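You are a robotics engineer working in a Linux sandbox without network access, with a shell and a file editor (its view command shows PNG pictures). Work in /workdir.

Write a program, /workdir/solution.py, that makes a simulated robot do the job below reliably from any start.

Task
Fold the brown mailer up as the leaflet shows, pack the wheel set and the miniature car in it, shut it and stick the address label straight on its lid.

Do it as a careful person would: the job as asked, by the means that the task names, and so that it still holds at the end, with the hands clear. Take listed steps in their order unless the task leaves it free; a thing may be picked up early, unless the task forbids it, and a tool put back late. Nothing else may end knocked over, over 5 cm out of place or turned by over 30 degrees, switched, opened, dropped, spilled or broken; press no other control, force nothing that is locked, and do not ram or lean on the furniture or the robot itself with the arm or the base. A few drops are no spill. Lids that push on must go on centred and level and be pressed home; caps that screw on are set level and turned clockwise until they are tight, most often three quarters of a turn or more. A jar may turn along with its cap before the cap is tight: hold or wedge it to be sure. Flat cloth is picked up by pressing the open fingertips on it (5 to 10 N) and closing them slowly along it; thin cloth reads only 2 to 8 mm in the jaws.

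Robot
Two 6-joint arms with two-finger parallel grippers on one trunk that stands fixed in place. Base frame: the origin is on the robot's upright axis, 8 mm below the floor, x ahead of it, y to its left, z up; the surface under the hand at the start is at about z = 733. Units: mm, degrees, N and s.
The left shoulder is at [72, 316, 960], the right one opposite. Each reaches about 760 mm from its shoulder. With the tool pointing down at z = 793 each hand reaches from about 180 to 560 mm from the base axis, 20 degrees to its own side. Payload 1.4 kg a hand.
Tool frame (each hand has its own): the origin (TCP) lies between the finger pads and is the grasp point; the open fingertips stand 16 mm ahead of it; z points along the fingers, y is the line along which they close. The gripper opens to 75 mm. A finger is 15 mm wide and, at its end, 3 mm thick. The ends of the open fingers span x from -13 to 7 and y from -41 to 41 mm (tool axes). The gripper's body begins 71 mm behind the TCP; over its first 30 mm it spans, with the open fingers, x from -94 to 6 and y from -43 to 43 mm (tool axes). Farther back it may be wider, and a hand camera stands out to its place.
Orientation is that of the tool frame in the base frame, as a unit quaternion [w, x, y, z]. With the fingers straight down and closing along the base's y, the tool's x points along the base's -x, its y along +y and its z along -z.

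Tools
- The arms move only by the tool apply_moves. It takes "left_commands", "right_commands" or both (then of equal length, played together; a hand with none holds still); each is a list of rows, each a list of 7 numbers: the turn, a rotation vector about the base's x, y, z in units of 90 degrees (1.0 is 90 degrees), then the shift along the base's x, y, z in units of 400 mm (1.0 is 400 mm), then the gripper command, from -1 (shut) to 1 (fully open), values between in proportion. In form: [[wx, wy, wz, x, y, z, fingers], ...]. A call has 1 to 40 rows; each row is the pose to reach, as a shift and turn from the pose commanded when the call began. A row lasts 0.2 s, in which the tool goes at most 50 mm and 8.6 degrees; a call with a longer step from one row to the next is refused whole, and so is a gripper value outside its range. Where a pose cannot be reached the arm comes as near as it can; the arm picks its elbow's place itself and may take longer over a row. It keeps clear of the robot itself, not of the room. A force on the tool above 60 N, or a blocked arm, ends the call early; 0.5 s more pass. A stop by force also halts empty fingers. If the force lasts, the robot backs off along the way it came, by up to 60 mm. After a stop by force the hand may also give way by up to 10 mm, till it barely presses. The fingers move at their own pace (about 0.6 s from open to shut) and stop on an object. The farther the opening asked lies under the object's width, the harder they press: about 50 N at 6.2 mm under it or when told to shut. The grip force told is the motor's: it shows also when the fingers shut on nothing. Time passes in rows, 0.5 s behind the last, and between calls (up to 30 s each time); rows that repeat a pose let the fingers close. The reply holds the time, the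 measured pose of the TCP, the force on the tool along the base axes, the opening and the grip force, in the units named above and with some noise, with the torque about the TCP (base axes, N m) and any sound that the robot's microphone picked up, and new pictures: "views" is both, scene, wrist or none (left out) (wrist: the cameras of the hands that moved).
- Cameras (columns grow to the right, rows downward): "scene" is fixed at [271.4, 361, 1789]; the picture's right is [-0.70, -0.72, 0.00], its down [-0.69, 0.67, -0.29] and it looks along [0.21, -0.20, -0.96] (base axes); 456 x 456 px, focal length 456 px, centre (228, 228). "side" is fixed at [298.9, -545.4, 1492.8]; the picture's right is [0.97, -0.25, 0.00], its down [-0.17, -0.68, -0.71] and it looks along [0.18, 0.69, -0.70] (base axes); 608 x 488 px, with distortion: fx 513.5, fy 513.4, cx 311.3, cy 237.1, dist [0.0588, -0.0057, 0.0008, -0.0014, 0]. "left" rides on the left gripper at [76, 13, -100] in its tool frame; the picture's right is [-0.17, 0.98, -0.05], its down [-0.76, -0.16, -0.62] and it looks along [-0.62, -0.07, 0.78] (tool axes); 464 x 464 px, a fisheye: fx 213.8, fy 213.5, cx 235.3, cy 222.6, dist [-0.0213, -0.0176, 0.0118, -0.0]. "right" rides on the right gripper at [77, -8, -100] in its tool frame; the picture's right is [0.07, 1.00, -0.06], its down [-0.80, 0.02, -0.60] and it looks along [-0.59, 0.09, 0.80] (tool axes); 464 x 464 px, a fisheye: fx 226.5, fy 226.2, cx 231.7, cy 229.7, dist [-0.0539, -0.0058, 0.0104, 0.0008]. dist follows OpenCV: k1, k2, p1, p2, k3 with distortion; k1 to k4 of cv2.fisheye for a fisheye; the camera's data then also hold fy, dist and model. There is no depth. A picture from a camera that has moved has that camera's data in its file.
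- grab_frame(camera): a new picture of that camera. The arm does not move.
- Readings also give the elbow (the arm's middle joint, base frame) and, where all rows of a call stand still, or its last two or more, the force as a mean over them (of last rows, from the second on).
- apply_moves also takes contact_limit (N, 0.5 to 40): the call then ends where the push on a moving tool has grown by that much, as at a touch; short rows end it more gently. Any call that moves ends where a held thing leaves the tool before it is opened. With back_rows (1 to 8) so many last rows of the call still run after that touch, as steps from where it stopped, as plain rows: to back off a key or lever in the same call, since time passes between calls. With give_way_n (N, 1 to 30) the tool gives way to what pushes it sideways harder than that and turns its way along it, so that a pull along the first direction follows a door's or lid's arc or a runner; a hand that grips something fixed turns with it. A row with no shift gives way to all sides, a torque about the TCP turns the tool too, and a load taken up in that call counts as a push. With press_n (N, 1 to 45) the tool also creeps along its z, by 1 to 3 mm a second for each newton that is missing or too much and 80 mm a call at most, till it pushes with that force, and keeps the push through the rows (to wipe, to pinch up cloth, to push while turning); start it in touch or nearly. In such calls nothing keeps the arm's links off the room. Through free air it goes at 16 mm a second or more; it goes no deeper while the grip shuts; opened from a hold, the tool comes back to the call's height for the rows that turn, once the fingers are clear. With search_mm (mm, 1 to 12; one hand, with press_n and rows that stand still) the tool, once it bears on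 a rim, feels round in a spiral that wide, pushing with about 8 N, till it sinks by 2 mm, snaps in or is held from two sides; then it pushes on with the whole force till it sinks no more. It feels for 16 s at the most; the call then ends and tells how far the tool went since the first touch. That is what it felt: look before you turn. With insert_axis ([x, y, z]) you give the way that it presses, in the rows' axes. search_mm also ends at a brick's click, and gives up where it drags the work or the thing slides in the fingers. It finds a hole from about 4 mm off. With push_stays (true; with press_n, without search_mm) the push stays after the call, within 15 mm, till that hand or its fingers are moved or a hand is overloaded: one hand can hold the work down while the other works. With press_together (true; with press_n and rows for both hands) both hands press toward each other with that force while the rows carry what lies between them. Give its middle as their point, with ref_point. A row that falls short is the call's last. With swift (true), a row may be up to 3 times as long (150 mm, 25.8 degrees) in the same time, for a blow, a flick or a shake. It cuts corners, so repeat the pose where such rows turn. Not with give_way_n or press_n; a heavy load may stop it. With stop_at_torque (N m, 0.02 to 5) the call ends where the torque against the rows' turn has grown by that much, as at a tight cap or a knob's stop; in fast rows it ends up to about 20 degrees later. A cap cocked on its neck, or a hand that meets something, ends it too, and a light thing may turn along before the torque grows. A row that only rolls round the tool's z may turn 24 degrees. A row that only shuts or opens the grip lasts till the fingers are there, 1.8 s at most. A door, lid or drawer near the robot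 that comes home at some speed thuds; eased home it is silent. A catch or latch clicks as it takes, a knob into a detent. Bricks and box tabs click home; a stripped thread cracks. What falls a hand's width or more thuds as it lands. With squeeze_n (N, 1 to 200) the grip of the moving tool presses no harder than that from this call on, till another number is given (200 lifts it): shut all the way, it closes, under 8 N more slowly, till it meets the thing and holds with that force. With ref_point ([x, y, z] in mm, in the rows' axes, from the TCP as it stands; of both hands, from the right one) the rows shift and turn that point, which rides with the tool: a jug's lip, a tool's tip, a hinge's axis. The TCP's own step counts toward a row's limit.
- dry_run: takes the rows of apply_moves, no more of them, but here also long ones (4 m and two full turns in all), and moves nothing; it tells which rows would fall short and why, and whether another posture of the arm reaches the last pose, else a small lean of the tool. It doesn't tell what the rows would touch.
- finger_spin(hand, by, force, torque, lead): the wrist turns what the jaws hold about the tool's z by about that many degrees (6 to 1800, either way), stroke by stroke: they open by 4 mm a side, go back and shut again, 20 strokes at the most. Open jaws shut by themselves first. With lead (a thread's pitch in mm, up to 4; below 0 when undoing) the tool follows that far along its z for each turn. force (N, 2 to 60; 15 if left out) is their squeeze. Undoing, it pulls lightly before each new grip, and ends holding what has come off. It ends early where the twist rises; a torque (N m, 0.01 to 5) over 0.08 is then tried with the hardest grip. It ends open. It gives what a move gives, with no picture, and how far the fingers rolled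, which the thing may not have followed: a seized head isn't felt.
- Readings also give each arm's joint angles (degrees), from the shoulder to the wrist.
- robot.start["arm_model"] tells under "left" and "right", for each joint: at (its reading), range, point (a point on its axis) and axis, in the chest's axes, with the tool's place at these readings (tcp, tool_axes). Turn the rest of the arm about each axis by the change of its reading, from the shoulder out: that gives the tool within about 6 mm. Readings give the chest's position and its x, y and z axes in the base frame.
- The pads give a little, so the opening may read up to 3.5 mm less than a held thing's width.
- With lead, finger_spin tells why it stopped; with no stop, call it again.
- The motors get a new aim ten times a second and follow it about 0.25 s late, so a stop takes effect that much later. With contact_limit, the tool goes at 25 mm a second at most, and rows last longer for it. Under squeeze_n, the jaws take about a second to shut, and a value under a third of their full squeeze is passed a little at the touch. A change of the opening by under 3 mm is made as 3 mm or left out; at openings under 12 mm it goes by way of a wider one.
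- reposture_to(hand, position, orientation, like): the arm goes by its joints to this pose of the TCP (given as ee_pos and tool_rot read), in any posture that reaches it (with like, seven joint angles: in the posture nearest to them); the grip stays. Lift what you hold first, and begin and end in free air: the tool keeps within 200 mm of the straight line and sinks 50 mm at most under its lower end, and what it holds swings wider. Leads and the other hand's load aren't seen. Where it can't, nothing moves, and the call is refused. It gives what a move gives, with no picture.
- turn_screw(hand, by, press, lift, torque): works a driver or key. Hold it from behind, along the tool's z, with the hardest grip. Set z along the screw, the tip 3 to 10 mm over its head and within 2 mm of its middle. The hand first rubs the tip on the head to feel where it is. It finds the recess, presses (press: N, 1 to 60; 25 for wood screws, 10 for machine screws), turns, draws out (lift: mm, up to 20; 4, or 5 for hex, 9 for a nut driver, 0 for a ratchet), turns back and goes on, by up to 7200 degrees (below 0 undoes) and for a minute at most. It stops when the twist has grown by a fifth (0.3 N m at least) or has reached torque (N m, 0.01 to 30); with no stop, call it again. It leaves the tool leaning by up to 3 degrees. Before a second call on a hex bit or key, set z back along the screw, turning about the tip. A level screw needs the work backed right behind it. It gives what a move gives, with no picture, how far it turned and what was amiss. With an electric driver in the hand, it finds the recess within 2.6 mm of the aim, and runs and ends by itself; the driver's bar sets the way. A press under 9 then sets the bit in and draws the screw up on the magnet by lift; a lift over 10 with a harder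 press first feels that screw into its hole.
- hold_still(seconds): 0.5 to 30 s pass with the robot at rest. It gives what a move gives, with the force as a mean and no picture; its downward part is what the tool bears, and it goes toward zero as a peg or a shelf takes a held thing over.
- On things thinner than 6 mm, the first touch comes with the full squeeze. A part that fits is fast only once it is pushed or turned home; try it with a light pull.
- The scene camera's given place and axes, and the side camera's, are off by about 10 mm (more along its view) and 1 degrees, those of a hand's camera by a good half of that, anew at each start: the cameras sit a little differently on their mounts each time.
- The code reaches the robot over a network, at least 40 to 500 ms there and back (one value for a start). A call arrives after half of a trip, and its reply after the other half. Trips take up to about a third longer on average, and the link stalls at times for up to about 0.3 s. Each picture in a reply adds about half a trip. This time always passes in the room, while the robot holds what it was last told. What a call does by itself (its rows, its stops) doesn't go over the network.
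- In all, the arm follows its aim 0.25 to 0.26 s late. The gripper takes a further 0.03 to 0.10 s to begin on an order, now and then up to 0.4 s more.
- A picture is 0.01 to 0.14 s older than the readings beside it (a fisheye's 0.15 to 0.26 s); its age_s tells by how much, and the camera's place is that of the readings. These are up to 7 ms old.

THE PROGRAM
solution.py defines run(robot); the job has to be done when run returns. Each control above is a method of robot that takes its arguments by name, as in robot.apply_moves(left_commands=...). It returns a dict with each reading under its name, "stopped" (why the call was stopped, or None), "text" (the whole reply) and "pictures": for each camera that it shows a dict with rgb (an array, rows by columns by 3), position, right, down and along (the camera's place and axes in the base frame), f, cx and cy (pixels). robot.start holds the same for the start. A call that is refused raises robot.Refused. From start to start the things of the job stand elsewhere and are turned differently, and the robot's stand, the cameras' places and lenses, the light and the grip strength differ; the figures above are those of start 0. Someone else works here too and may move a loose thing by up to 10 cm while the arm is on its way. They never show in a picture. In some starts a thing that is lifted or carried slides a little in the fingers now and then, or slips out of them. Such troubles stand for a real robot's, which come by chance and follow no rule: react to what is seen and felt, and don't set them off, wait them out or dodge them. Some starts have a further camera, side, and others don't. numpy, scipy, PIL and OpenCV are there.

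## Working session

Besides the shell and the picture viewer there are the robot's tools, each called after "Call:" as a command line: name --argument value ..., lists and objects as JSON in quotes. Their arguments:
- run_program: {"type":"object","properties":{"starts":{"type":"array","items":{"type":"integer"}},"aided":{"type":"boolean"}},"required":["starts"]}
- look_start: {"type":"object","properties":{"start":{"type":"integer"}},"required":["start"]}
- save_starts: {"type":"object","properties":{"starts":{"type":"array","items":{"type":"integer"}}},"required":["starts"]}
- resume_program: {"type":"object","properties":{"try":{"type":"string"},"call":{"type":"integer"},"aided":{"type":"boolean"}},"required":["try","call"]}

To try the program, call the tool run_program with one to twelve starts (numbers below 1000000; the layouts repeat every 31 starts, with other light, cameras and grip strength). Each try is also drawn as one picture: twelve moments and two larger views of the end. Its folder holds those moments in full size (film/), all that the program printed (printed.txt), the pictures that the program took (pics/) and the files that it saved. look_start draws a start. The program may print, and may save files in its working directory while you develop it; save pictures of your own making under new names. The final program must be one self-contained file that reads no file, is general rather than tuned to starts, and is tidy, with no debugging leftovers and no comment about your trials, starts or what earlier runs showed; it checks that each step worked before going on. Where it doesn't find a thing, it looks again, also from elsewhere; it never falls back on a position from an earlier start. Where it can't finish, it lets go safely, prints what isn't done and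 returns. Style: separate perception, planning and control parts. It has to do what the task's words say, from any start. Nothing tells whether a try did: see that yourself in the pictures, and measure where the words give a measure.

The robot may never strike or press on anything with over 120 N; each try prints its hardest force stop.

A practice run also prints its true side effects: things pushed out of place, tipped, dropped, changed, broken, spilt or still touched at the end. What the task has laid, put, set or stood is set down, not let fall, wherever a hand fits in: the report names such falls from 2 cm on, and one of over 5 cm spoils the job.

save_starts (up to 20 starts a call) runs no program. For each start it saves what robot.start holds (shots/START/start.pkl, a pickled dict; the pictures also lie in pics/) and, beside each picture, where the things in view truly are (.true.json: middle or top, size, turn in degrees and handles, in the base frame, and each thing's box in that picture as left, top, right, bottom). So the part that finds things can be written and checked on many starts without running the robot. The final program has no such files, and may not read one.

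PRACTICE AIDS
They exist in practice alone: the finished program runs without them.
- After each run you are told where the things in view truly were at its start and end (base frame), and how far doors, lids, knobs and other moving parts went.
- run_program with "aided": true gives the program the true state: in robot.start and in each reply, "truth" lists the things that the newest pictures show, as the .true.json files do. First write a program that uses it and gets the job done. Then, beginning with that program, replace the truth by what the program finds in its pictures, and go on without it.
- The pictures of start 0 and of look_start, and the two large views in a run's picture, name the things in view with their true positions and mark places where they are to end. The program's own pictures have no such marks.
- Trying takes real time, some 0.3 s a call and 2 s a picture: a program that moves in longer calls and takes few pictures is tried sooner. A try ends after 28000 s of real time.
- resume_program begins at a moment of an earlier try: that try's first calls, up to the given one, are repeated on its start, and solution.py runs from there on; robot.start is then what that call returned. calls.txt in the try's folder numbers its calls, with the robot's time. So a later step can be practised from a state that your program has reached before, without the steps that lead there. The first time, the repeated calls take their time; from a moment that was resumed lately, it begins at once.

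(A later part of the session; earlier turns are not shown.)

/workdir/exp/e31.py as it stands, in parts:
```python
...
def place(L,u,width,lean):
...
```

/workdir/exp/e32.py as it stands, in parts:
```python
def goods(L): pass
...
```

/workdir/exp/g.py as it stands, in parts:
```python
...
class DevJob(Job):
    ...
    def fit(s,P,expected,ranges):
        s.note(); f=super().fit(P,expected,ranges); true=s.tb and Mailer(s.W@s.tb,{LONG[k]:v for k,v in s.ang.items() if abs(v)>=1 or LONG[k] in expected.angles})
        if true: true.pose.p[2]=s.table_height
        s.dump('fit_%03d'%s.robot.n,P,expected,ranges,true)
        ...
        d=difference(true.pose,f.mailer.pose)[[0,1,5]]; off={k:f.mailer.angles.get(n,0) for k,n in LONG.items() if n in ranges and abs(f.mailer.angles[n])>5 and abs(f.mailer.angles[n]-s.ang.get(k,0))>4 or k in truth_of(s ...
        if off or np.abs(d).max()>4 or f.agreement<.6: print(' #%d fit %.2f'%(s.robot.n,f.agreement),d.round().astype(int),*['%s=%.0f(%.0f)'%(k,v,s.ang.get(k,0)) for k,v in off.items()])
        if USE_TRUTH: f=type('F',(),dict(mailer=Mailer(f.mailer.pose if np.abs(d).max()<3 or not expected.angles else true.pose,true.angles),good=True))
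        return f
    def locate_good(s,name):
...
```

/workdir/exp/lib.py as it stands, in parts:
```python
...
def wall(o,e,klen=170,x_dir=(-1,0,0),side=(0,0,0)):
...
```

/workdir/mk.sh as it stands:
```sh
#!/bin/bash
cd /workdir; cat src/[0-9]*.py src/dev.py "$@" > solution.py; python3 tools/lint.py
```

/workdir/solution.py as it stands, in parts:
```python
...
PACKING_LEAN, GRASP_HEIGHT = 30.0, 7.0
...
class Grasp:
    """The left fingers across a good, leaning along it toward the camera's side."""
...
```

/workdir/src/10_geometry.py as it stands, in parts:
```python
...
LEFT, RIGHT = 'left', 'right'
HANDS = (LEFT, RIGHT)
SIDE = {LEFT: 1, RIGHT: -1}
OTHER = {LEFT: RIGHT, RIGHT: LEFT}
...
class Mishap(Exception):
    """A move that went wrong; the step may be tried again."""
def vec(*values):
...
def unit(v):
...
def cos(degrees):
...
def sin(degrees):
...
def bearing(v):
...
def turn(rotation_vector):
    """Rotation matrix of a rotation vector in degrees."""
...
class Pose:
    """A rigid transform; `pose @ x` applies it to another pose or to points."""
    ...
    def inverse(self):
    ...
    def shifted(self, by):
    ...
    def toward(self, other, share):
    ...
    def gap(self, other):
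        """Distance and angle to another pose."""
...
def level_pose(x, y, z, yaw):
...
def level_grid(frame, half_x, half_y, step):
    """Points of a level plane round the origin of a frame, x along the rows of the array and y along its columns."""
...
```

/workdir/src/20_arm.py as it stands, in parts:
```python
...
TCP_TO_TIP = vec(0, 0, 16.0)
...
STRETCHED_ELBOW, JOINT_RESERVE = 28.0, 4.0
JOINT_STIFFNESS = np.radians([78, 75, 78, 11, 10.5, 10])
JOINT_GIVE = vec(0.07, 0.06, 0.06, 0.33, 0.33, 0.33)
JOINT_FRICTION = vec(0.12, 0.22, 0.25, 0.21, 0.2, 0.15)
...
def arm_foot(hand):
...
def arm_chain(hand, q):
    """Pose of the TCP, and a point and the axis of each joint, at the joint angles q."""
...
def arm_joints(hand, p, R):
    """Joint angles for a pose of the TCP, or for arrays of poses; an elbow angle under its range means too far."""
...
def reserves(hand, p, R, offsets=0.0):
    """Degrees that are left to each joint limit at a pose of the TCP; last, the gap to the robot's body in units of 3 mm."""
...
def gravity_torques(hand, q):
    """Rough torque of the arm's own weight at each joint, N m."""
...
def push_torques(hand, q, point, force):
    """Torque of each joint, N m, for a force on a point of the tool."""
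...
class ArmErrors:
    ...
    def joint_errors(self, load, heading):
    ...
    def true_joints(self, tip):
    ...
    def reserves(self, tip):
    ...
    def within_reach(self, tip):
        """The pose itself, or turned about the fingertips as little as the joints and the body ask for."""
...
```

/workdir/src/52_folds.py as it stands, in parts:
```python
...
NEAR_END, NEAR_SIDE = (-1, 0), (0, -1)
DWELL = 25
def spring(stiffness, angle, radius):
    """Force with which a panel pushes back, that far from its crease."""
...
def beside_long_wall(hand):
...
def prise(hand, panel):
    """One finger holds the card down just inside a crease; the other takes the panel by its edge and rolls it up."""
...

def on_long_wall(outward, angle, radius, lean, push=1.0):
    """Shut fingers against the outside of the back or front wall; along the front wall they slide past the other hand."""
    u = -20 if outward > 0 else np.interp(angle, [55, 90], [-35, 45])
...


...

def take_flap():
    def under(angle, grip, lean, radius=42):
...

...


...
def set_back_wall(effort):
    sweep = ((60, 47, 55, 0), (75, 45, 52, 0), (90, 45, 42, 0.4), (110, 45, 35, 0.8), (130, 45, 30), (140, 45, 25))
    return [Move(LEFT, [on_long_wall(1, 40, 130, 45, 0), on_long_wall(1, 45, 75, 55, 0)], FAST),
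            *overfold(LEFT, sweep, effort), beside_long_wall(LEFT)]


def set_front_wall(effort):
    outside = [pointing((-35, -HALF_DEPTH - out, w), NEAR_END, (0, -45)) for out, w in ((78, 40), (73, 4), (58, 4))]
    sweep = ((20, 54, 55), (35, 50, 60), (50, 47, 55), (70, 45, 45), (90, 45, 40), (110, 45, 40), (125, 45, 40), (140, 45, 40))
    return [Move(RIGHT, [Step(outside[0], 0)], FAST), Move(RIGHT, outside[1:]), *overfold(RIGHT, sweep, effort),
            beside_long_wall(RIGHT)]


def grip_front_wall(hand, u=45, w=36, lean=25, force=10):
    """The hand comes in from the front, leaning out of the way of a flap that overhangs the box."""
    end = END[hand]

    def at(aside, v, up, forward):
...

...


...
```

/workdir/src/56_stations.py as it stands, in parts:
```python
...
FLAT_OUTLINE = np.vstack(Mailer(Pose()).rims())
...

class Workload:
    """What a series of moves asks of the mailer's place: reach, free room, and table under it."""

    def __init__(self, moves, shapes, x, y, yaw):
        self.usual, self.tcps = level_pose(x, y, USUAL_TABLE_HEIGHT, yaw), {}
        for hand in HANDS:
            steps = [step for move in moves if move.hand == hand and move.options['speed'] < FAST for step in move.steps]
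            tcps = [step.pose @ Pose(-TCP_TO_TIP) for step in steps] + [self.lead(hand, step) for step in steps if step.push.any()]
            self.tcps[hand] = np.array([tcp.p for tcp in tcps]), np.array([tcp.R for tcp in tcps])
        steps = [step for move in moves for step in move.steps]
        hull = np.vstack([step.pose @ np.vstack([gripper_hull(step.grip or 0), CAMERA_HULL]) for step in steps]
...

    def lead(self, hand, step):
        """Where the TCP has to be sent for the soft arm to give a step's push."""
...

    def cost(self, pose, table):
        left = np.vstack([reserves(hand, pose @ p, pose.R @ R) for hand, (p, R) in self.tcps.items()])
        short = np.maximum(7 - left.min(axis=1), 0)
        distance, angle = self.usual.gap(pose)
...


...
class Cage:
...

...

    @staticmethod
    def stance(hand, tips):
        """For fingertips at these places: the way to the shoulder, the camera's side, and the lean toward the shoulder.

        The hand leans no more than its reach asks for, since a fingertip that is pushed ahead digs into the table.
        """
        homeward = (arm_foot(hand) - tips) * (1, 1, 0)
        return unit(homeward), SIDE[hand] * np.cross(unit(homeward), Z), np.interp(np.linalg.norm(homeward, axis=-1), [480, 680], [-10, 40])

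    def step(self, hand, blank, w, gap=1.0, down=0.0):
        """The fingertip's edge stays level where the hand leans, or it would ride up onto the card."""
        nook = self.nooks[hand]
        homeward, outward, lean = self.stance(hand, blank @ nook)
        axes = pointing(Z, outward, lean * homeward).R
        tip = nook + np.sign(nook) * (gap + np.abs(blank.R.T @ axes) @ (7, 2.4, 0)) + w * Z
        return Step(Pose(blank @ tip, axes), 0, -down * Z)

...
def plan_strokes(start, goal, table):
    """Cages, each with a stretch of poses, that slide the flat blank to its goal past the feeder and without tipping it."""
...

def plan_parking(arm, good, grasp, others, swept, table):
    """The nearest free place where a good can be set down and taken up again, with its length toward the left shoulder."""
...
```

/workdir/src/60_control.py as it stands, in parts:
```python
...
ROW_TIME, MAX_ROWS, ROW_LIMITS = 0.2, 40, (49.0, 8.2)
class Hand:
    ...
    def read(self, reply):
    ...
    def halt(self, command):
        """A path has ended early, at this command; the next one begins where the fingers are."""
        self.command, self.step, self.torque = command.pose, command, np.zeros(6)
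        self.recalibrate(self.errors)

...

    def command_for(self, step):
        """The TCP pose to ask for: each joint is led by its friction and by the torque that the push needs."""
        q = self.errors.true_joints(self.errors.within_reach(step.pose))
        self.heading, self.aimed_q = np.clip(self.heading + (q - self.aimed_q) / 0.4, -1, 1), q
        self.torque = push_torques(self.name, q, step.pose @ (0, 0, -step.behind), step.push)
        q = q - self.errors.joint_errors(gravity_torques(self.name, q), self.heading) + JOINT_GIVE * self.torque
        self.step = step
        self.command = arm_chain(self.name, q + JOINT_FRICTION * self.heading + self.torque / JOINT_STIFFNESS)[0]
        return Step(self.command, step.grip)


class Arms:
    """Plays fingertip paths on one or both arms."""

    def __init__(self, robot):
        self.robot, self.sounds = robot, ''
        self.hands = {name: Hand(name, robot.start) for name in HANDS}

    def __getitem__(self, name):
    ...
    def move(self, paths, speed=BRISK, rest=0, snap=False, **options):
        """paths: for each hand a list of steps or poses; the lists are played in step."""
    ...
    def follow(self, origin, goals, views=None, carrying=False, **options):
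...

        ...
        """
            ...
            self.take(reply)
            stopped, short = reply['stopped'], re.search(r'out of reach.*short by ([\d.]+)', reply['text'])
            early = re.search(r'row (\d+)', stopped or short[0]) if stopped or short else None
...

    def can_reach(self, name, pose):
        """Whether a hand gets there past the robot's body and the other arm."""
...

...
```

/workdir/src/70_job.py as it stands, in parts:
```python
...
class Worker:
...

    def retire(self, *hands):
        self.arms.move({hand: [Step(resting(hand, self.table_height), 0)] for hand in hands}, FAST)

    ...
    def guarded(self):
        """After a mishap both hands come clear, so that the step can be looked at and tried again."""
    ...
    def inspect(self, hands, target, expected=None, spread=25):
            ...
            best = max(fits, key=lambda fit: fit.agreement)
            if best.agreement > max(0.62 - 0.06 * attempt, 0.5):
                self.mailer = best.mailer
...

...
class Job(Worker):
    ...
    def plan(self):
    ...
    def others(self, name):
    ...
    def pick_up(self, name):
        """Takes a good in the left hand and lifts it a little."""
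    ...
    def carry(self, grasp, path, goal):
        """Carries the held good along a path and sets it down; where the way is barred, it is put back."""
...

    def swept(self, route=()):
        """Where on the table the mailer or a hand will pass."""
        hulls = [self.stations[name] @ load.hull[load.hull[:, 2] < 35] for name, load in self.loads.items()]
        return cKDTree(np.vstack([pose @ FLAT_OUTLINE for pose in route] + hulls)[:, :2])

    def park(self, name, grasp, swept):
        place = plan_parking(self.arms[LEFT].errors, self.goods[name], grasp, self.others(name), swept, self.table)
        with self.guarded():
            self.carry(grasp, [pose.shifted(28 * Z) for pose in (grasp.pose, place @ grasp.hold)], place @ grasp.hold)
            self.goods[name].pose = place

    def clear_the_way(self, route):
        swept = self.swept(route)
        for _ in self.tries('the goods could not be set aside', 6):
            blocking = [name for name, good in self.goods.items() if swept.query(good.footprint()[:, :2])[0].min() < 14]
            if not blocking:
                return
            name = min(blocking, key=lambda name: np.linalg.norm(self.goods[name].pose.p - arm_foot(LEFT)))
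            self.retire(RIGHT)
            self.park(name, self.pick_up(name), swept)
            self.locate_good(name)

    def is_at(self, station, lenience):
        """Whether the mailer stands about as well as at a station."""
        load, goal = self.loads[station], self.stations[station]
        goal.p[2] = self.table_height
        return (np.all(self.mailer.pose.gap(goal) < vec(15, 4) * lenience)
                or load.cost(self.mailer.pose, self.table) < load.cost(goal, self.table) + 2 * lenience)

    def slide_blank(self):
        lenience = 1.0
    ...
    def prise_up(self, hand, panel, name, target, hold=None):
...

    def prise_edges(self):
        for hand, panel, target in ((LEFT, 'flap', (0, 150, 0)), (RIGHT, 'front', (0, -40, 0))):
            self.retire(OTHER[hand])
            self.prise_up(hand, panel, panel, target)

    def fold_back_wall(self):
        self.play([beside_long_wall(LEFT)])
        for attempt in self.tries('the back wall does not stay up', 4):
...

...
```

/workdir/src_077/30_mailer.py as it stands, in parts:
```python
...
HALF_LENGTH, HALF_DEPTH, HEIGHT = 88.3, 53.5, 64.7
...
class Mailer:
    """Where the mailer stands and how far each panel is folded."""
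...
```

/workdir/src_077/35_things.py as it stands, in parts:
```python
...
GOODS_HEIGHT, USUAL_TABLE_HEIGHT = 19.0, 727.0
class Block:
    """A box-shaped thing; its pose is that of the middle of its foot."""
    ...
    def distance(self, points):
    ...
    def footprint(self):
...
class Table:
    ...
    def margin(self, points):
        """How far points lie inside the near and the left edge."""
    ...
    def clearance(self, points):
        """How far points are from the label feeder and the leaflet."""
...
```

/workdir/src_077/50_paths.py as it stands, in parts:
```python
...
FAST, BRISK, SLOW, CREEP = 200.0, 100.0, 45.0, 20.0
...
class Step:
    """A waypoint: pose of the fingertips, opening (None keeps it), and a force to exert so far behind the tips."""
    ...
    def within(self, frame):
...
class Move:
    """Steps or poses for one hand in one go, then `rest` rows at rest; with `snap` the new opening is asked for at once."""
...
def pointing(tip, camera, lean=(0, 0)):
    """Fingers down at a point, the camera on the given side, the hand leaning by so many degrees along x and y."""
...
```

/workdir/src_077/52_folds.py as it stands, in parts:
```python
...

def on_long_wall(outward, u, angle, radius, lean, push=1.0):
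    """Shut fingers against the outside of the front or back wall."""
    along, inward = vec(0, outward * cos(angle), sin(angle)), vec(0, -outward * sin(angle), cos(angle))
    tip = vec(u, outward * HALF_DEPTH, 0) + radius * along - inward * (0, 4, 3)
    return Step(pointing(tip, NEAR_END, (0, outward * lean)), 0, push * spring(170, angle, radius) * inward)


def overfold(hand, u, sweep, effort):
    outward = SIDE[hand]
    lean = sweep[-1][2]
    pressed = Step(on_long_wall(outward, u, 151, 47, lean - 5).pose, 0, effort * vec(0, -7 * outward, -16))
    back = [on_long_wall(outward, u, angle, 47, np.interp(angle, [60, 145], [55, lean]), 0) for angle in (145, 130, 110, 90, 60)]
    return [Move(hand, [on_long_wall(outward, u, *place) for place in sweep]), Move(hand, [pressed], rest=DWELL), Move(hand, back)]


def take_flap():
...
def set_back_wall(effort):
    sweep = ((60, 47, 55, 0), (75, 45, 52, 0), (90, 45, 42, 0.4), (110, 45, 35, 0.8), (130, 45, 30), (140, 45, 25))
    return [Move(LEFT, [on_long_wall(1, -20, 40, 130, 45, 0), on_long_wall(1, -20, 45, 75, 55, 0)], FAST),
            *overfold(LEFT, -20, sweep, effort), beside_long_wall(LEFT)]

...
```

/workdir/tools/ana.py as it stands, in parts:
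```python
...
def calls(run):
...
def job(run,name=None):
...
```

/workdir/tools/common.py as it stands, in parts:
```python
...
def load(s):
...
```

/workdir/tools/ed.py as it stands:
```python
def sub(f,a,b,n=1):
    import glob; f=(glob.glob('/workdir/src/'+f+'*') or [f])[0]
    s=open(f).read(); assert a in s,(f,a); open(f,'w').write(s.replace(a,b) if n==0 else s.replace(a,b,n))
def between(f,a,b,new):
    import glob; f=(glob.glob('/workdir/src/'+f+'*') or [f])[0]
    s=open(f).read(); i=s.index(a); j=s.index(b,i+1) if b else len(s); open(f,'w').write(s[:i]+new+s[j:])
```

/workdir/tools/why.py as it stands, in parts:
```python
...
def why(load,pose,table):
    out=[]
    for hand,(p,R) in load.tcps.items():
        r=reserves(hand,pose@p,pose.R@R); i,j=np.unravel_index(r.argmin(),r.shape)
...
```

```bash
cd /workdir && BOTH=1 python tools/tc.py 078_start33 150 156 | cut -c1-130;  BOTH=1 python tools/tc.py 078_start31 145 148 | cut -c1-130; BOTH=1 python tools/tc.py 078_start31 230 238 | cut -c1-130;  python tools/tc.py 078_start31 245 249 | cut -c1-130; python tools/tc.py 078_start44 193 197 | cut -c1-130;  python tools/tc.py 078_start44 167 171 | cut -c1-130
```

```text
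150  L[-49  16  13] F[ 0 -1  0] w0 r[ -33 -249  168] F[-2  0  0] w0 box [423, 85, 736] 8 t0 B=87 F=14 lbe=-18 rbe=-18
151  L[-57  22  -7] F[  0   1 -46] w0 r[ -33 -249  168] F[-2  0  1] w0
152  l[-57  23  -7] F[ -1   1 -44] w0 R[ -36 -131   40] F[3 0 0] w0
153  l[-57  22  -7] F[ -1   1 -46] w0 R[ -35 -110    5] F[1 1 0] w0
154  l[-57  22  -7] F[  0   0 -47] w0 R[ 38 -53   7] F[ 6 10 -3] w0 86, F=73
155  L[-50  16   3] F[ 0  0 -3] w0 R[ 35 -72   3] F[-2  1  1] w0 [425, 92, 12 B=86 F=58
156  L[-51  25   4] F[ 0 -2 -4] w25 r[ 34 -72   3] F[0 1 0] w0 B=83
145  l[-55  21  -7] F[ -1   0 -45] w0 R[ -35 -129   41] F[ 2  0 -1] w0 box [428, 89, 734] 11 t0 B=88 F=13 lbe=-21 rbe=-21
146  l[-55  21  -7] F[  0   0 -46] w0 R[ -34 -109    5] F[ 0  0 -1] w0
147  l[-55  20  -7] F[  0  -1 -49] w0 R[ 36 -55  11] F[ 4  8 -2] w0 [429, 95, 14 B=87 F=71
148  L[-50  14   4] F[ 0 -1 -2] w0 R[ 35 -73   6] F[3 2 0] w0 99, 17 B=86 F=58
230  L[-88  30  19] F[ -1   2 -10] w9 r[ 49 -28  -2] F[ -3   2 -24] w0 box [406, 113, 734] -90 t0 B=85 F=88 lbe=90 lfe=90 lO=90 lT
231  L[-90  21   8] F[  0   3 -31] w9 r[ 49 -28  -2] F[ -1   1 -22] w0 lT=72
232  L[-90  21   8] F[  0   2 -29] w9 r[ 49 -28  -2] F[ -2   2 -23] w0
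233  L[-90  21   8] F[  0   1 -30] w9 r[ 49 -28  -2] F[ -1   2 -23] w0 lI=108
234  L[-88  31  18] F[  5  12 -25] w9 r[ 49 -29  -2] F[ -2   2 -24] w0 [409, 112, -92 lT=76 lI=104
235  L[-78  43  22] F[ 1  4 -7] w28 r[ 49 -29  -2] F[ -2   1 -24] w0 [413, 111, -95 B=88 lT=87 lI=92
236  L[-96  44  31] F[ 1  3 -2] w28 R[ 41 -27   7] F[ 1 -1  0] w0 [428, 100, -109
237  L[-98  39  32] F[0 1 0] w53 r[ 42 -27   7] F[0 0 1] w0 [429, 99, -111
238  L[-98  37 136] F[0 0 1] w53 r[ 42 -27   6] F[0 1 1] w0 -112
245  R[627  49 251] F[1 1 0] w0 box [425, 97, 734] -112 t0 B=88 F=88 lid=-1 flap=-15 lbe=90 lfe=90 lO=90 lT=87 lI=93 rfe=-37
246  L[-36 -24  89] F[ 1 -1 -1] w40
247  L[-39  11  95] F[-1  2  0] w40 R[625  50 252] F[0 2 0] w0
248  L[-39  11  95] F[0 1 0] w65
249  L[-39  11 135] F[-1 -2  2] w65
193  L[-28 249 171] F[5 2 1] w0 box [467, 90, 733] -3 t0 F=20 flap=14
194  R[  5 -15  42] F[ 0  0 -1] w0
195  R[  7 -15  12] F[ 2  1 -1] w0
196  R[  0 -13   4] F[ 4  2 -2] w0 F=18
197  L[-27 248 171] F[2 1 0] w0 R[  4 -14   3] F[ 2  1 -3] w0 F=17
167  R[-49 -80   8] F[ 0  2 -1] w70 box [466, 88, 733] -3 t0
168  R[-58 -84  -9] F[  0   4 -29] w70
169  R[-55 -64   9] F[ -1  -1 -30] w46 F=11
170  R[-54 -59  -4] F[  0  -2 -28] w12 F=4
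171  L[-267  401  253] F[1 0 1] w0 R[-49 -51   6] F[2 2 0] w0 F=8
```

```bash
cd /workdir && cat > tools/lag.py <<'E'
exec(open('/workdir/tools/ana.py').read())
def reading(r,h):
    w,x,y,z=r[h+'_tool_rot']; return Pose(r[h+'_ee_pos'],Rotation.from_quat([x,y,z,w]).as_matrix())
for run in sys.argv[1:]:
    C=calls(run); cmd={h:reading(C[0][2],h) for h in HANDS}; top=[]; k=0
    for n,(name,kw,r) in enumerate(C):
        if name=='reposture_to': w,x,y,z=kw['orientation']; cmd[kw['hand']]=Pose(kw['position'],Rotation.from_quat([x,y,z,w]).as_matrix())
        if name!='apply_moves': continue
        m=re.search(r'row (\d+)',r['stopped'] or (r['text'] if 'out of reach' in r['text'] else ''))
        for h in HANDS:
            if h+'_commands' in kw:
                rows=kw[h+'_commands']; a=np.array(rows[min(int(m[1]),len(rows))-1 if m else -1]); cmd[h]=Pose(cmd[h].p+400*a[3:6],turn(90*a[:3])@cmd[h].R)
                R=reading(r,h); d=arm_joints(h,cmd[h].p,cmd[h].R)-arm_joints(h,R.p,R.R)
                if r['stopped'] and 'blocked' in r['stopped'] and h in r['stopped'] and k<2: k+=1; print('  BLOCKED',run,n,h,m[1],len(rows),d.round(),'%.0f'%cmd[h].gap(R)[0])
                elif not m: top.append((np.abs(d),cmd[h].gap(R)[0]))
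        if r['stopped']: cmd={h:reading(r,h) for h in HANDS}
    print(run,np.max([t[0] for t in top],axis=0).round(),'%.0f'%max(t[1] for t in top))
E
python tools/lag.py 078_start44 078_start31 078_start33 077_start21 077_start16 077_start13 077_start2 077_start1 077_start0
```

```text
  BLOCKED 078_start44 196 right 9 9 [-0. 15.  5. 18. 27. -8.] 257
  BLOCKED 078_start44 212 right 9 9 [ 0. 15.  6. 16. 27. -7.] 258
078_start44 [ 2. 11.  6. 10. 18.  5.] 129
078_start31 [ 6. 12. 12. 14. 26.  7.] 214
078_start33 [ 3. 12.  6. 14. 26.  6.] 208
077_start21 [ 3. 13.  7. 16. 28.  8.] 194
077_start16 [ 3. 13.  7. 21. 27.  7.] 190
  BLOCKED 077_start13 58 left 22 22 [  0.   6.  -2. -36.  -8.  -5.] 144
  BLOCKED 077_start13 74 left 23 23 [  1.   6.  -3. -35. -10.  -5.] 147
077_start13 [ 5.  6.  5. 26. 18.  4.] 124
077_start2 [ 2.  4.  1. 19.  4.  3.] 76
077_start1 [ 2. 10. 12. 15.  4.  2.] 60
077_start0 [ 92.  28. 140. 196.  27.  65.] 701
```

```bash
cd /workdir && cat > /tmp/a.py <<'E'
exec(open('/workdir/tools/ana.py').read())
for run,ns in (('078_start31',range(230,236)),('077_start0',range(239,250))):
  C=calls(run)
  for n in ns:
    name,kw,r=C[n]
    if 'left_commands' not in kw: continue
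    rows=np.array(kw['left_commands'])[:,:6]*[90,90,90,400,400,400]
    print(n,'%.1f'%(r['t']-C[n-1][2]['t']),len(rows),rows[0].round(),rows[-1].round(),r['left_ee_pos'],r['left_contact_force'],[l[58:] for l in r['text'].split('\n') if 'reach' in l])
    if n in (231,240): print(rows[:12].round())
E
python /tmp/a.py
```

```text
230 1.3 3 [0. 0. 0. 0. 0. 0.] [0. 0. 0. 0. 0. 0.] [421.5, 196.8, 766.4] [-2.0, -0.6, 10.0] []
231 2.8 30 [  1.   4.  -0. -19.   6. -13.] [ 0. -0. -0.  0.  0.  0.] [412.5, 199.1, 756.3] [-2.8, -0.1, 31.0] ["row 10 (row 10: the arm would meet the robot's body; short by 5.0 mm and 1.0 degrees)"]
[[   1.    4.   -0.  -19.    6.  -13.]
 [   2.    9.   -0.  -40.   12.  -25.]
 [   4.   13.   -0.  -60.   19.  -35.]
 [   5.   17.   -1.  -81.   25.  -44.]
 [   6.   21.   -1. -103.   32.  -50.]
 [   6.   21.   -1. -103.   32.  -50.]
 [   6.   21.   -1. -103.   32.  -50.]
 [   6.   21.   -1. -103.   32.  -50.]
 [   6.   21.   -1. -103.   32.  -50.]
 [   7.   25.   -1. -118.   37.  -54.]
 [   8.   28.   -1. -134.   42.  -57.]
 [   8.   31.   -1. -149.   46.  -60.]]
232 1.0 20 [  1.   3.  -0. -16.   5.  -3.] [ -7. -25.   1. 118. -37.  54.] [412.5, 199.0, 756.4] [-2.1, -0.1, 29.0] ["row 1 (row 1: the arm would meet the robot's body; short by 17.0 mm and 3.0 degrees)"]
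233 1.0 19 [  1.   3.   0. -16.   5.  -2.] [ -8. -28.   1. 134. -42.  57.] [412.5, 199.0, 756.4] [-1.3, 0.0, 29.5] ["row 1 (row 1: the arm would meet the robot's body; short by 16.0 mm and 3.0 degrees)"]
234 4.3 18 [0. 0. 0. 0. 0. 0.] [ -8. -31.   1. 149. -46.  60.] [428.6, 194.9, 765.4] [-12.0, 5.2, 25.3] []
235 1.6 4 [ -1.  -3.   0.  14. -11.  11.] [ -2.  -6.   0.  28. -20.  22.] [447.3, 181.4, 769.3] [-4.3, 0.9, 7.2] []
239 1.3 3 [0. 0. 0. 0. 0. 0.] [0. 0. 0. 0. 0. 0.] [422.1, 197.0, 767.4] [-3.2, 0.1, 11.6] []
240 2.8 30 [  1.   4.  -0. -19.   6. -13.] [-0. -0.  0.  0.  0.  0.] [413.6, 199.8, 758.0] [-2.3, -1.7, 25.3] ["row 10 (row 10: the arm would meet the robot's body; short by 17.0 mm and 3.0 degrees)"]
[[   1.    4.   -0.  -19.    6.  -13.]
 [   2.    9.   -0.  -39.   12.  -25.]
 [   4.   13.   -0.  -60.   19.  -35.]
 [   5.   17.   -1.  -81.   25.  -43.]
 [   6.   21.   -1. -102.   32.  -50.]
 [   6.   21.   -1. -102.   32.  -50.]
 [   6.   21.   -1. -102.   32.  -50.]
 [   6.   21.   -1. -102.   32.  -50.]
 [   6.   21.   -1. -102.   32.  -50.]
 [   7.   24.   -1. -118.   37.  -54.]
 [   8.   27.   -1. -133.   42.  -57.]
 [   9.   31.   -1. -149.   47.  -59.]]
241 1.0 1 [ 0.  0. -0. -2.  1. -2.] [ 0.  0. -0. -2.  1. -2.] [413.5, 199.9, 757.6] [-2.2, -1.3, 28.0] []
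242 1.7 4 [0. 0. 0. 0. 0. 0.] [0. 0. 0. 0. 0. 0.] [412.9, 190.3, 757.3] [1.1, -5.8, 26.6] []
243 1.0 7 [-0. -0.  0.  1. -0. 19.] [ -0.  -1.   0.   5.  -1. 124.] [412.8, 190.3, 757.1] [2.3, -5.4, 25.0] ["row 1 (row 1: the arm would meet the robot's body; short by 17.0 mm and 0.0 degrees)"]
246 1.5 11 [ -1.   4.   2. -18.  29.  22.] [  -7.   46.   26. -175.  311.  243.] [410.1, 184.7, 754.5] [2.8, -1.7, 25.3] ["row 1 (row 1: the arm would meet the robot's body; short by 39.0 mm and 5.0 degrees)"]
249 1.4 11 [ -1.   4.   2. -17.  29.  22.] [  -6.   45.   27. -173.  316.  246.] [409.5, 184.4, 754.8] [-0.7, 0.5, 32.0] ["row 1 (row 1: the arm would meet the robot's body; short by 41.0 mm and 5.0 degrees)"]
```

```bash
cd /workdir && cat > /tmp/a.py <<'E'
exec(open('/workdir/tools/ana.py').read())
def reading(r,h):
    w,x,y,z=r[h+'_tool_rot']; return Pose(r[h+'_ee_pos'],Rotation.from_quat([x,y,z,w]).as_matrix())
for run,N in (('078_start31',231),('077_start0',240),('077_start1',40)):
    C=calls(run); h='left'; c=reading(C[0][2],h)
    for n,(name,kw,r) in enumerate(C[:N+1]):
        if h+'_commands' in kw:
            rows=np.array(kw[h+'_commands']); P=[Pose(c.p+400*a[3:6],turn(90*a[:3])@c.R) for a in rows]; c=P[-1]
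    print(run,[round(3*reserves(h,p.p,p.R)[-1]) for p in P[:12]])
E
python /tmp/a.py; python tools/tc.py 078_start44 161 168 | cut -c1-130; python tools/tc.py 078_start44 182 190 | cut -c1-130; python tools/tc.py 078_start33 35 39 | cut -c1-130;
```

```text
078_start31 [49, 35, 22, 11, 1, 1, 1, 1, 1, -2, -5, -8]
077_start0 [48, 35, 22, 10, 1, 1, 1, 1, 1, -2, -5, -8]
077_start1 [4, -14, -32, -43, -24, -2, 0, 0]
161  L[-96 328 143] F[1 2 1] w0 box [466, 85, 733] -3 t0 flap=14
162  L[-268  405  252] F[0 0 1] w0
163  R[ -54 -138  177] F[2 0 0] w0
164  R[-46 -87  92] F[ 0  2 -1] w70
165  R[-47 -88  22] F[-1 -1 -1] w70
166  R[-49 -89   7] F[-1  0  0] w70
167  R[-49 -80   8] F[ 0  2 -1] w70 88,
168  R[-58 -84  -9] F[  0   4 -29] w70
182  R[-43 -87  92] F[-1  0  0] w69 box [466, 89, 733] -3 t0 F=8
183  R[-47 -89  23] F[ 0 -1  0] w69
184  R[-47 -89   6] F[ 0  0 -4] w69
185  R[-48 -79   7] F[1 2 0] w69 F=9
186  R[-57 -83  -8] F[  0   6 -28] w69 90,
187  R[-54 -71   9] F[  0   5 -31] w66 [467, F=45
188  R[-56 -82  -2] F[ -1   3 -30] w66 F=22
189  R[-48 -83  12] F[ 0 -1 -8] w75 F=20
190  R[-44 -91  94] F[-2 -3  0] w75
35  L[-295  -73   69] F[-5  3  0] w75 box [394, 108, 736] -122 t0
36  L[-299  -72   20] F[ 0  1 -3] w75
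37  L[-303  -65   21] F[ 1  0 -5] w0
38  L[-297  -70   20] F[-1 -1 -3] w74
39  L[-295  -72   96] F[ 2 -1  1] w74
```

```bash
cd /workdir && cat > /tmp/e.py <<'E'
exec(open('/workdir/tools/ed.py').read())
between('52_',"def on_long_wall","def take_flap",'''def on_long_wall(outward, u, angle, radius, lean, push=1.0):
    """Shut fingers against the outside of the back or front wall."""
    along, inward = vec(0, outward * cos(angle), sin(angle)), vec(0, -outward * sin(angle), cos(angle))
    tip = vec(u, outward * HALF_DEPTH, 0) + radius * along - inward * (0, 4, 3)
    return Step(pointing(tip, NEAR_END, (0, outward * lean)), 0, push * spring(170, angle, radius) * inward)


def overfold(hand, u, sweep, effort):
    outward, first_lean, lean = SIDE[hand], sweep[0][2], sweep[-1][2]
    pressed = Step(on_long_wall(outward, u, 151, 47, lean - 5).pose, 0, effort * vec(0, -7 * outward, -16))
    back = [on_long_wall(outward, u, angle, 47, np.interp(angle, [60, 145], [first_lean, lean]), 0) for angle in (145, 130, 110, 90, 60)]
    return [Move(hand, [on_long_wall(outward, u, *place) for place in sweep]), Move(hand, [pressed], rest=DWELL), Move(hand, back)]


''')
sub('52_',"on_long_wall(1, ","on_long_wall(1, -20, ",0)
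sub('52_',"overfold(LEFT, ","overfold(LEFT, -20, ")
between('52_',"def set_front_wall","def grip_front_wall",'''def set_front_wall(effort):
    """The wall is raised at its near end, where the leaning hand has room, and bent over beyond the hand that holds the floor."""
    outside = [pointing((-35, -HALF_DEPTH - out, w), NEAR_END, (0, -45)) for out, w in ((78, 40), (73, 4), (58, 4))]
    up = [on_long_wall(-1, -35, *place) for place in ((20, 54, 55), (35, 50, 60), (50, 47, 55), (70, 45, 45), (90, 45, 40), (70, 47, 40, 0),
                                                      (45, 47, 40, 0))]
    sweep = ((45, 47, 40, 0), (70, 46, 40, 0.6), (90, 45, 40), (110, 45, 40), (125, 45, 40), (140, 45, 40))
    return [Move(RIGHT, [Step(outside[0], 0)], FAST), Move(RIGHT, outside[1:] + up), *overfold(RIGHT, 45, sweep, effort),
            beside_long_wall(RIGHT)]


''')
# push limits
sub('20_',"JOINT_GIVE =","JOINT_STRENGTH = vec(17, 17, 17, 5.6, 5.4, 5)\nJOINT_GIVE =")
between('60_',"    def command_for","class Arms",'''    def command_for(self, step):
        """The TCP pose to ask for: each joint is led by its friction and by the torque that the push needs.

        The push is eased where the motors would be overtaxed or the pose that is asked for would lie in the robot's body.
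        """
        q = self.errors.true_joints(self.errors.within_reach(step.pose))
        self.heading, self.aimed_q = np.clip(self.heading + (q - self.aimed_q) / 0.4, -1, 1), q
        torque = push_torques(self.name, q, step.pose @ (0, 0, -step.behind), step.push)
        q = q - self.errors.joint_errors(gravity_torques(self.name, q), self.heading) + JOINT_FRICTION * self.heading
        for share in np.linspace(1, 0, 21) / max(np.max(np.abs(torque) / JOINT_STRENGTH), 1):
            self.step, self.torque = step, share * torque
            self.command = arm_chain(self.name, q + self.torque * (JOINT_GIVE + 1 / JOINT_STIFFNESS))[0]
            if not torque.any() or reserves(self.name, self.command.p, self.command.R)[-1] > 0.6:
                break
        return Step(self.command, step.grip)


''')
sub('60_',"self.command, self.step, self.torque = command.pose, command, np.zeros(6)","self.command, self.step, self.torque, self.in_doubt = command.pose, command, np.zeros(6), True")
between('60_',"            stopped, short = reply","    def can_reach",'''            stopped, short = reply['stopped'], re.search(r'(\\w+) hand out of reach.*short by ([\\d.]+)', reply['text'])
            early = re.search(r'row (\\d+)', stopped or short[0]) if stopped or short else None
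            done = min(int(early[1]) if early else MAX_ROWS, len(goals))
            before = ([dict(origin)] + goals)[done - 1]
            origin.update(goals[done - 1])
            goals = [{**origin, **goal} for goal in goals[done - 1:]] if stopped else goals[done:]
            if stopped:
                origin.update({name: Step(self[name].reading, step.grip) for name, step in origin.items()})
                if carrying or 'left the tool' not in stopped:
                    raise Mishap(stopped)
            elif short:
                name, missing = short[1], float(short[2])
                origin[name] = origin[name].toward(before[name], missing / max(origin[name].pose.gap(before[name].pose)[0], missing, 1))
                self[name].in_doubt = True
                if missing > 20:
                    raise Mishap(short[0])
        return reply

''')
between('56_',"class Workload","        steps = [step for move in moves for step in move.steps]",'''class Workload:
    """What a series of moves asks of the mailer's place: reach, free room, and table under it."""

    LANES = vec(-100, -20, 60, 140, 220)

    def __init__(self, moves, shapes, x, y, yaw):
        self.usual = level_pose(x, y, USUAL_TABLE_HEIGHT, yaw)
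        self.tcps = [{hand: self.poses(hand, moves, level_pose(x, lane, USUAL_TABLE_HEIGHT, yaw)) for hand in HANDS} for lane in self.LANES]
''')
between('56_',"    def lead(","        short = np.maximum(7",'''    @staticmethod
    def poses(hand, moves, place):
        """Where the TCP will be, and where it has to be sent for the soft arm to give each push."""
        def led(step):
            q = arm_joints(hand, step.pose @ -TCP_TO_TIP, step.pose.R)
            torques = push_torques(hand, q, step.pose @ (0, 0, -step.behind), step.push)
            return place.inverse() @ arm_chain(hand, q + torques * (JOINT_GIVE + 1 / JOINT_STIFFNESS))[0]

        steps = [step for move in moves if move.hand == hand and move.options['speed'] < FAST for step in move.steps]
        tcps = [step.pose @ Pose(-TCP_TO_TIP) for step in steps] + [led(step.within(place)) for step in steps if step.push.any()]
        return np.array([tcp.p for tcp in tcps]), np.array([tcp.R for tcp in tcps])

    def cost(self, pose, table):
        tcps = self.tcps[np.argmin(np.abs(self.LANES - pose.p[1]))]
        left = np.vstack([reserves(hand, pose @ p, pose.R @ R) for hand, (p, R) in tcps.items()])
''')
sub('tools/why.py','load.tcps.items()','load.tcps[np.argmin(np.abs(load.LANES-pose.p[1]))].items()')
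E
python /tmp/e.py; ./mk.sh exp/g.py; python tools/why.py 078_start31 077_start1 078_start33 078_start44 077_start21 078_start47 | grep -v "packing\|closing"
```

```text
078_start31 [177.1 553.6 738.2] 12 468.0 feeder [ 537.9 -223.3]
   long walls [410. 100.] 10 cost 6 l res 6 j9 at[-30  92 281] n0 body 17 | r res 5 j9 at[-52 -63  38] n0 body 29 | clr 13 at[  60 -250   70] mar 62
   right [400. 120.] -90 cost 11 l res 18 j13 at[-94 -58  20] n0 body 53 | r res -7 j11 at[ 115 -107   29] n34 body 34 | clr 15 at[290 120  90] mar 64
077_start1 [ 41.9 530.2 730.7] 14 488.0 feeder [ 562.8 -124.4]
   long walls [390. 120.] 10 cost 21 l res -0 j13 at[-144   57  -40] n1 body -1 | r res -16 j12 at[-52 -63  38] n2 body -0 | clr 8 at[  90 -200   70] mar 165
   right [ 390. -100.] -90 cost 11 l res 17 j13 at[-115  -49    4] n0 body 50 | r res -1 j13 at[ 154 -178  -65] n16 body -3 | clr 23 at[100 100  20] mar 120
078_start33 [180.  594.2 736.6] 7 488.0 feeder [ 500.8 -254.4]
   right [380. 140.] -80 cost 15 l res 7 j13 at[-94 -58  20] n0 body 20 | r res 3 j12 at[119 100  30] n1 body 30 | clr 5 at[350  50  80] mar 90
078_start44 [273.2 617.4 733.9] 8 488.0 feeder [ 589.9 -196.7]
   long walls [450.  80.] 0 cost 13 l res -4 j9 at[-30  92 281] n2 body 62 | r res -23 j12 at[-52 -63  38] n2 body 43 | clr 17 at[ 140 -200   70] mar 24
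   right [440. 120.] -90 cost 10 l res 31 j13 at[-94 -58  20] n0 body 93 | r res -1 j11 at[ 115 -107   29] n6 body 70 | clr 10 at[250 110  80] mar 37
077_start21 [226.6 496.3 737.7] 2 484.0 feeder [ 459.3 -286.5]
   right [380. 140.] -80 cost 4 l res 7 j13 at[-94 -58  20] n0 body 20 | r res 3 j12 at[119 100  30] n1 body 30 | clr 25 at[340   0  70] mar 82
078_start47 [306.  434.8 729. ] -9 488.0 feeder [ 435.3 -358.3]
```

```bash
cd /workdir && cat > /tmp/e.py <<'E'
exec(open('/workdir/tools/ed.py').read())
between('56_',"def plan_parking","",'''def plan_parking(arm, good, others, swept, table, grasp=None):
    """The nearest free place where a good can be set down and taken up again, with its length toward the left shoulder."""
    spots = level_grid(level_pose(450, 300, table.pose.p[2], 0), 250, 450, 10).reshape(-1, 3)
    homeward = (arm_foot(LEFT) - spots) * (1, 1, 0)
    reach, along = np.linalg.norm(homeward, axis=1), unit(homeward)
    outline = spots + [x * along + y * np.cross(Z, along) for x, y in list(product((-1, 0, 1), repeat=2)) * good.size[:2] / 2]
    room = np.min([*swept.query(outline[..., :2])[0] - 20, *table.margin(outline) - 15, table.clearance(spots) - 70, 610 - reach, reach - 290]
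                  + [other.distance(spots) - 80 for other in others], axis=0)
    order = np.argsort(0.03 * np.linalg.norm(spots - good.pose.p, axis=1) - np.minimum(room, 15))
    places = (level_pose(*spots[index], bearing(along[index])) for index in order)
    holds = [option.hold for option in (grasp, Grasp(good, 0, PACKING_LEAN)) if option]
    return Block(next(place for place in places if min(arm.reserves(place @ hold).min() for hold in holds) > JOINT_RESERVE + 2), good.size)
''')
between('70_',"    def swept(","    def is_at(",'''    def swept(self, route=()):
        """Where on the table the mailer or a hand will pass."""
        hulls = [self.stations[name] @ load.hull[load.hull[:, 2] < 35] for name, load in self.loads.items()]
        return cKDTree(np.vstack([pose @ (scale * FLAT_OUTLINE) for pose in route for scale in (1, 0.4)] + hulls)[:, :2])

    def parked(self, name, swept, grasp=None):
        return plan_parking(self.arms[LEFT].errors, self.goods[name], self.others(name), swept, self.table, grasp)

    def park(self, name, grasp, swept):
        parked = self.parked(name, swept, grasp)
        with self.guarded():
            self.carry(grasp, [pose.shifted(28 * Z) for pose in (grasp.pose, parked.pose @ grasp.hold)], parked.pose @ grasp.hold)
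            self.goods[name] = parked

    def clear_the_way(self, route):
        """Sets aside the goods that lie in the way, if there is a better place for them."""
        def room(good):
            return swept.query(good.footprint()[:, :2])[0].min()

        swept = self.swept(route)
        for _ in range(4):
            blocking = [name for name, good in self.goods.items() if room(good) < min(14, room(self.parked(name, swept)) - 8)]
            if not blocking:
                return
            name = min(blocking, key=lambda name: np.linalg.norm(self.goods[name].pose.p - arm_foot(LEFT)))
            self.retire(RIGHT)
            self.park(name, self.pick_up(name), swept)
            self.locate_good(name)

''')
between('70_',"    def prise_edges","    def fold_back_wall",'''    def prise_edges(self):
        for usual, panel, target in ((LEFT, 'flap', (0, 150, 0)), (RIGHT, 'front', (0, -40, 0))):
            hand = max((usual, OTHER[usual]), key=lambda hand: min(self.reserve(prise(hand, panel)), -3))
            self.retire(OTHER[hand])
            self.prise_up(hand, panel, panel, target)

''')
sub('70_',"    def retire(self",'''    def reserve(self, moves):
        return min(self.arms[move.hand].errors.reserves(self.mailer.pose @ step.pose).min() for move in moves for step in move.steps)

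    def retire(self''')
sub('70_',"if best.agreement > max(0.62 - 0.06 * attempt, 0.5):","if best.good and (best.agreement > 0.62 - 0.06 * attempt or not guess.angles):")
sub('exp/g.py',"or f.agreement<.6:","or f.agreement<(.6 if expected.angles else .5):")
E
python /tmp/e.py; ./mk.sh exp/g.py; cat > /tmp/a.py <<'E'
exec(open('/workdir/tools/ana.py').read())
for run in ('078_start47','078_start44','077_start1'):
    J=job(run,'survey'); J.plan(); K=plan_strokes(J.mailer.pose,J.stations['long walls'],J.table); sw=J.swept([p for _,r in K for p in r])
    for n in J.goods:
        t=time.time(); g=J.parked(n,sw); print(n,g.pose.p[:2],'%.0f -> %.0f'%tuple(sw.query(x.footprint()[:,:2])[0].min() for x in (J.goods[n],g)),'%.2f'%(time.time()-t)); J.goods[n]=g
    J.mailer=Mailer(J.stations['long walls']); print([(h,p,round(J.reserve(prise(h,p)))) for h in HANDS for p in ('flap','front')])
E
python /tmp/a.py
```

```text
wheel set [670. 290.] 1 -> 32 0.02
miniature car [470. 370.] 0 -> 12 0.02
[('left', 'flap', 30), ('left', 'front', 21), ('right', 'flap', -100), ('right', 'front', 23)]
wheel set [630. 470.] 10 -> 45 0.02
miniature car [370. 490.] 3 -> 33 0.02
[('left', 'flap', 42), ('left', 'front', 31), ('right', 'flap', -144), ('right', 'front', -22)]
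wheel set [460. 490.] 11 -> 42 0.02
miniature car [360. 560.] 2 -> 25 0.02
[('left', 'flap', 17), ('left', 'front', 8), ('right', 'flap', -138), ('right', 'front', -17)]
```

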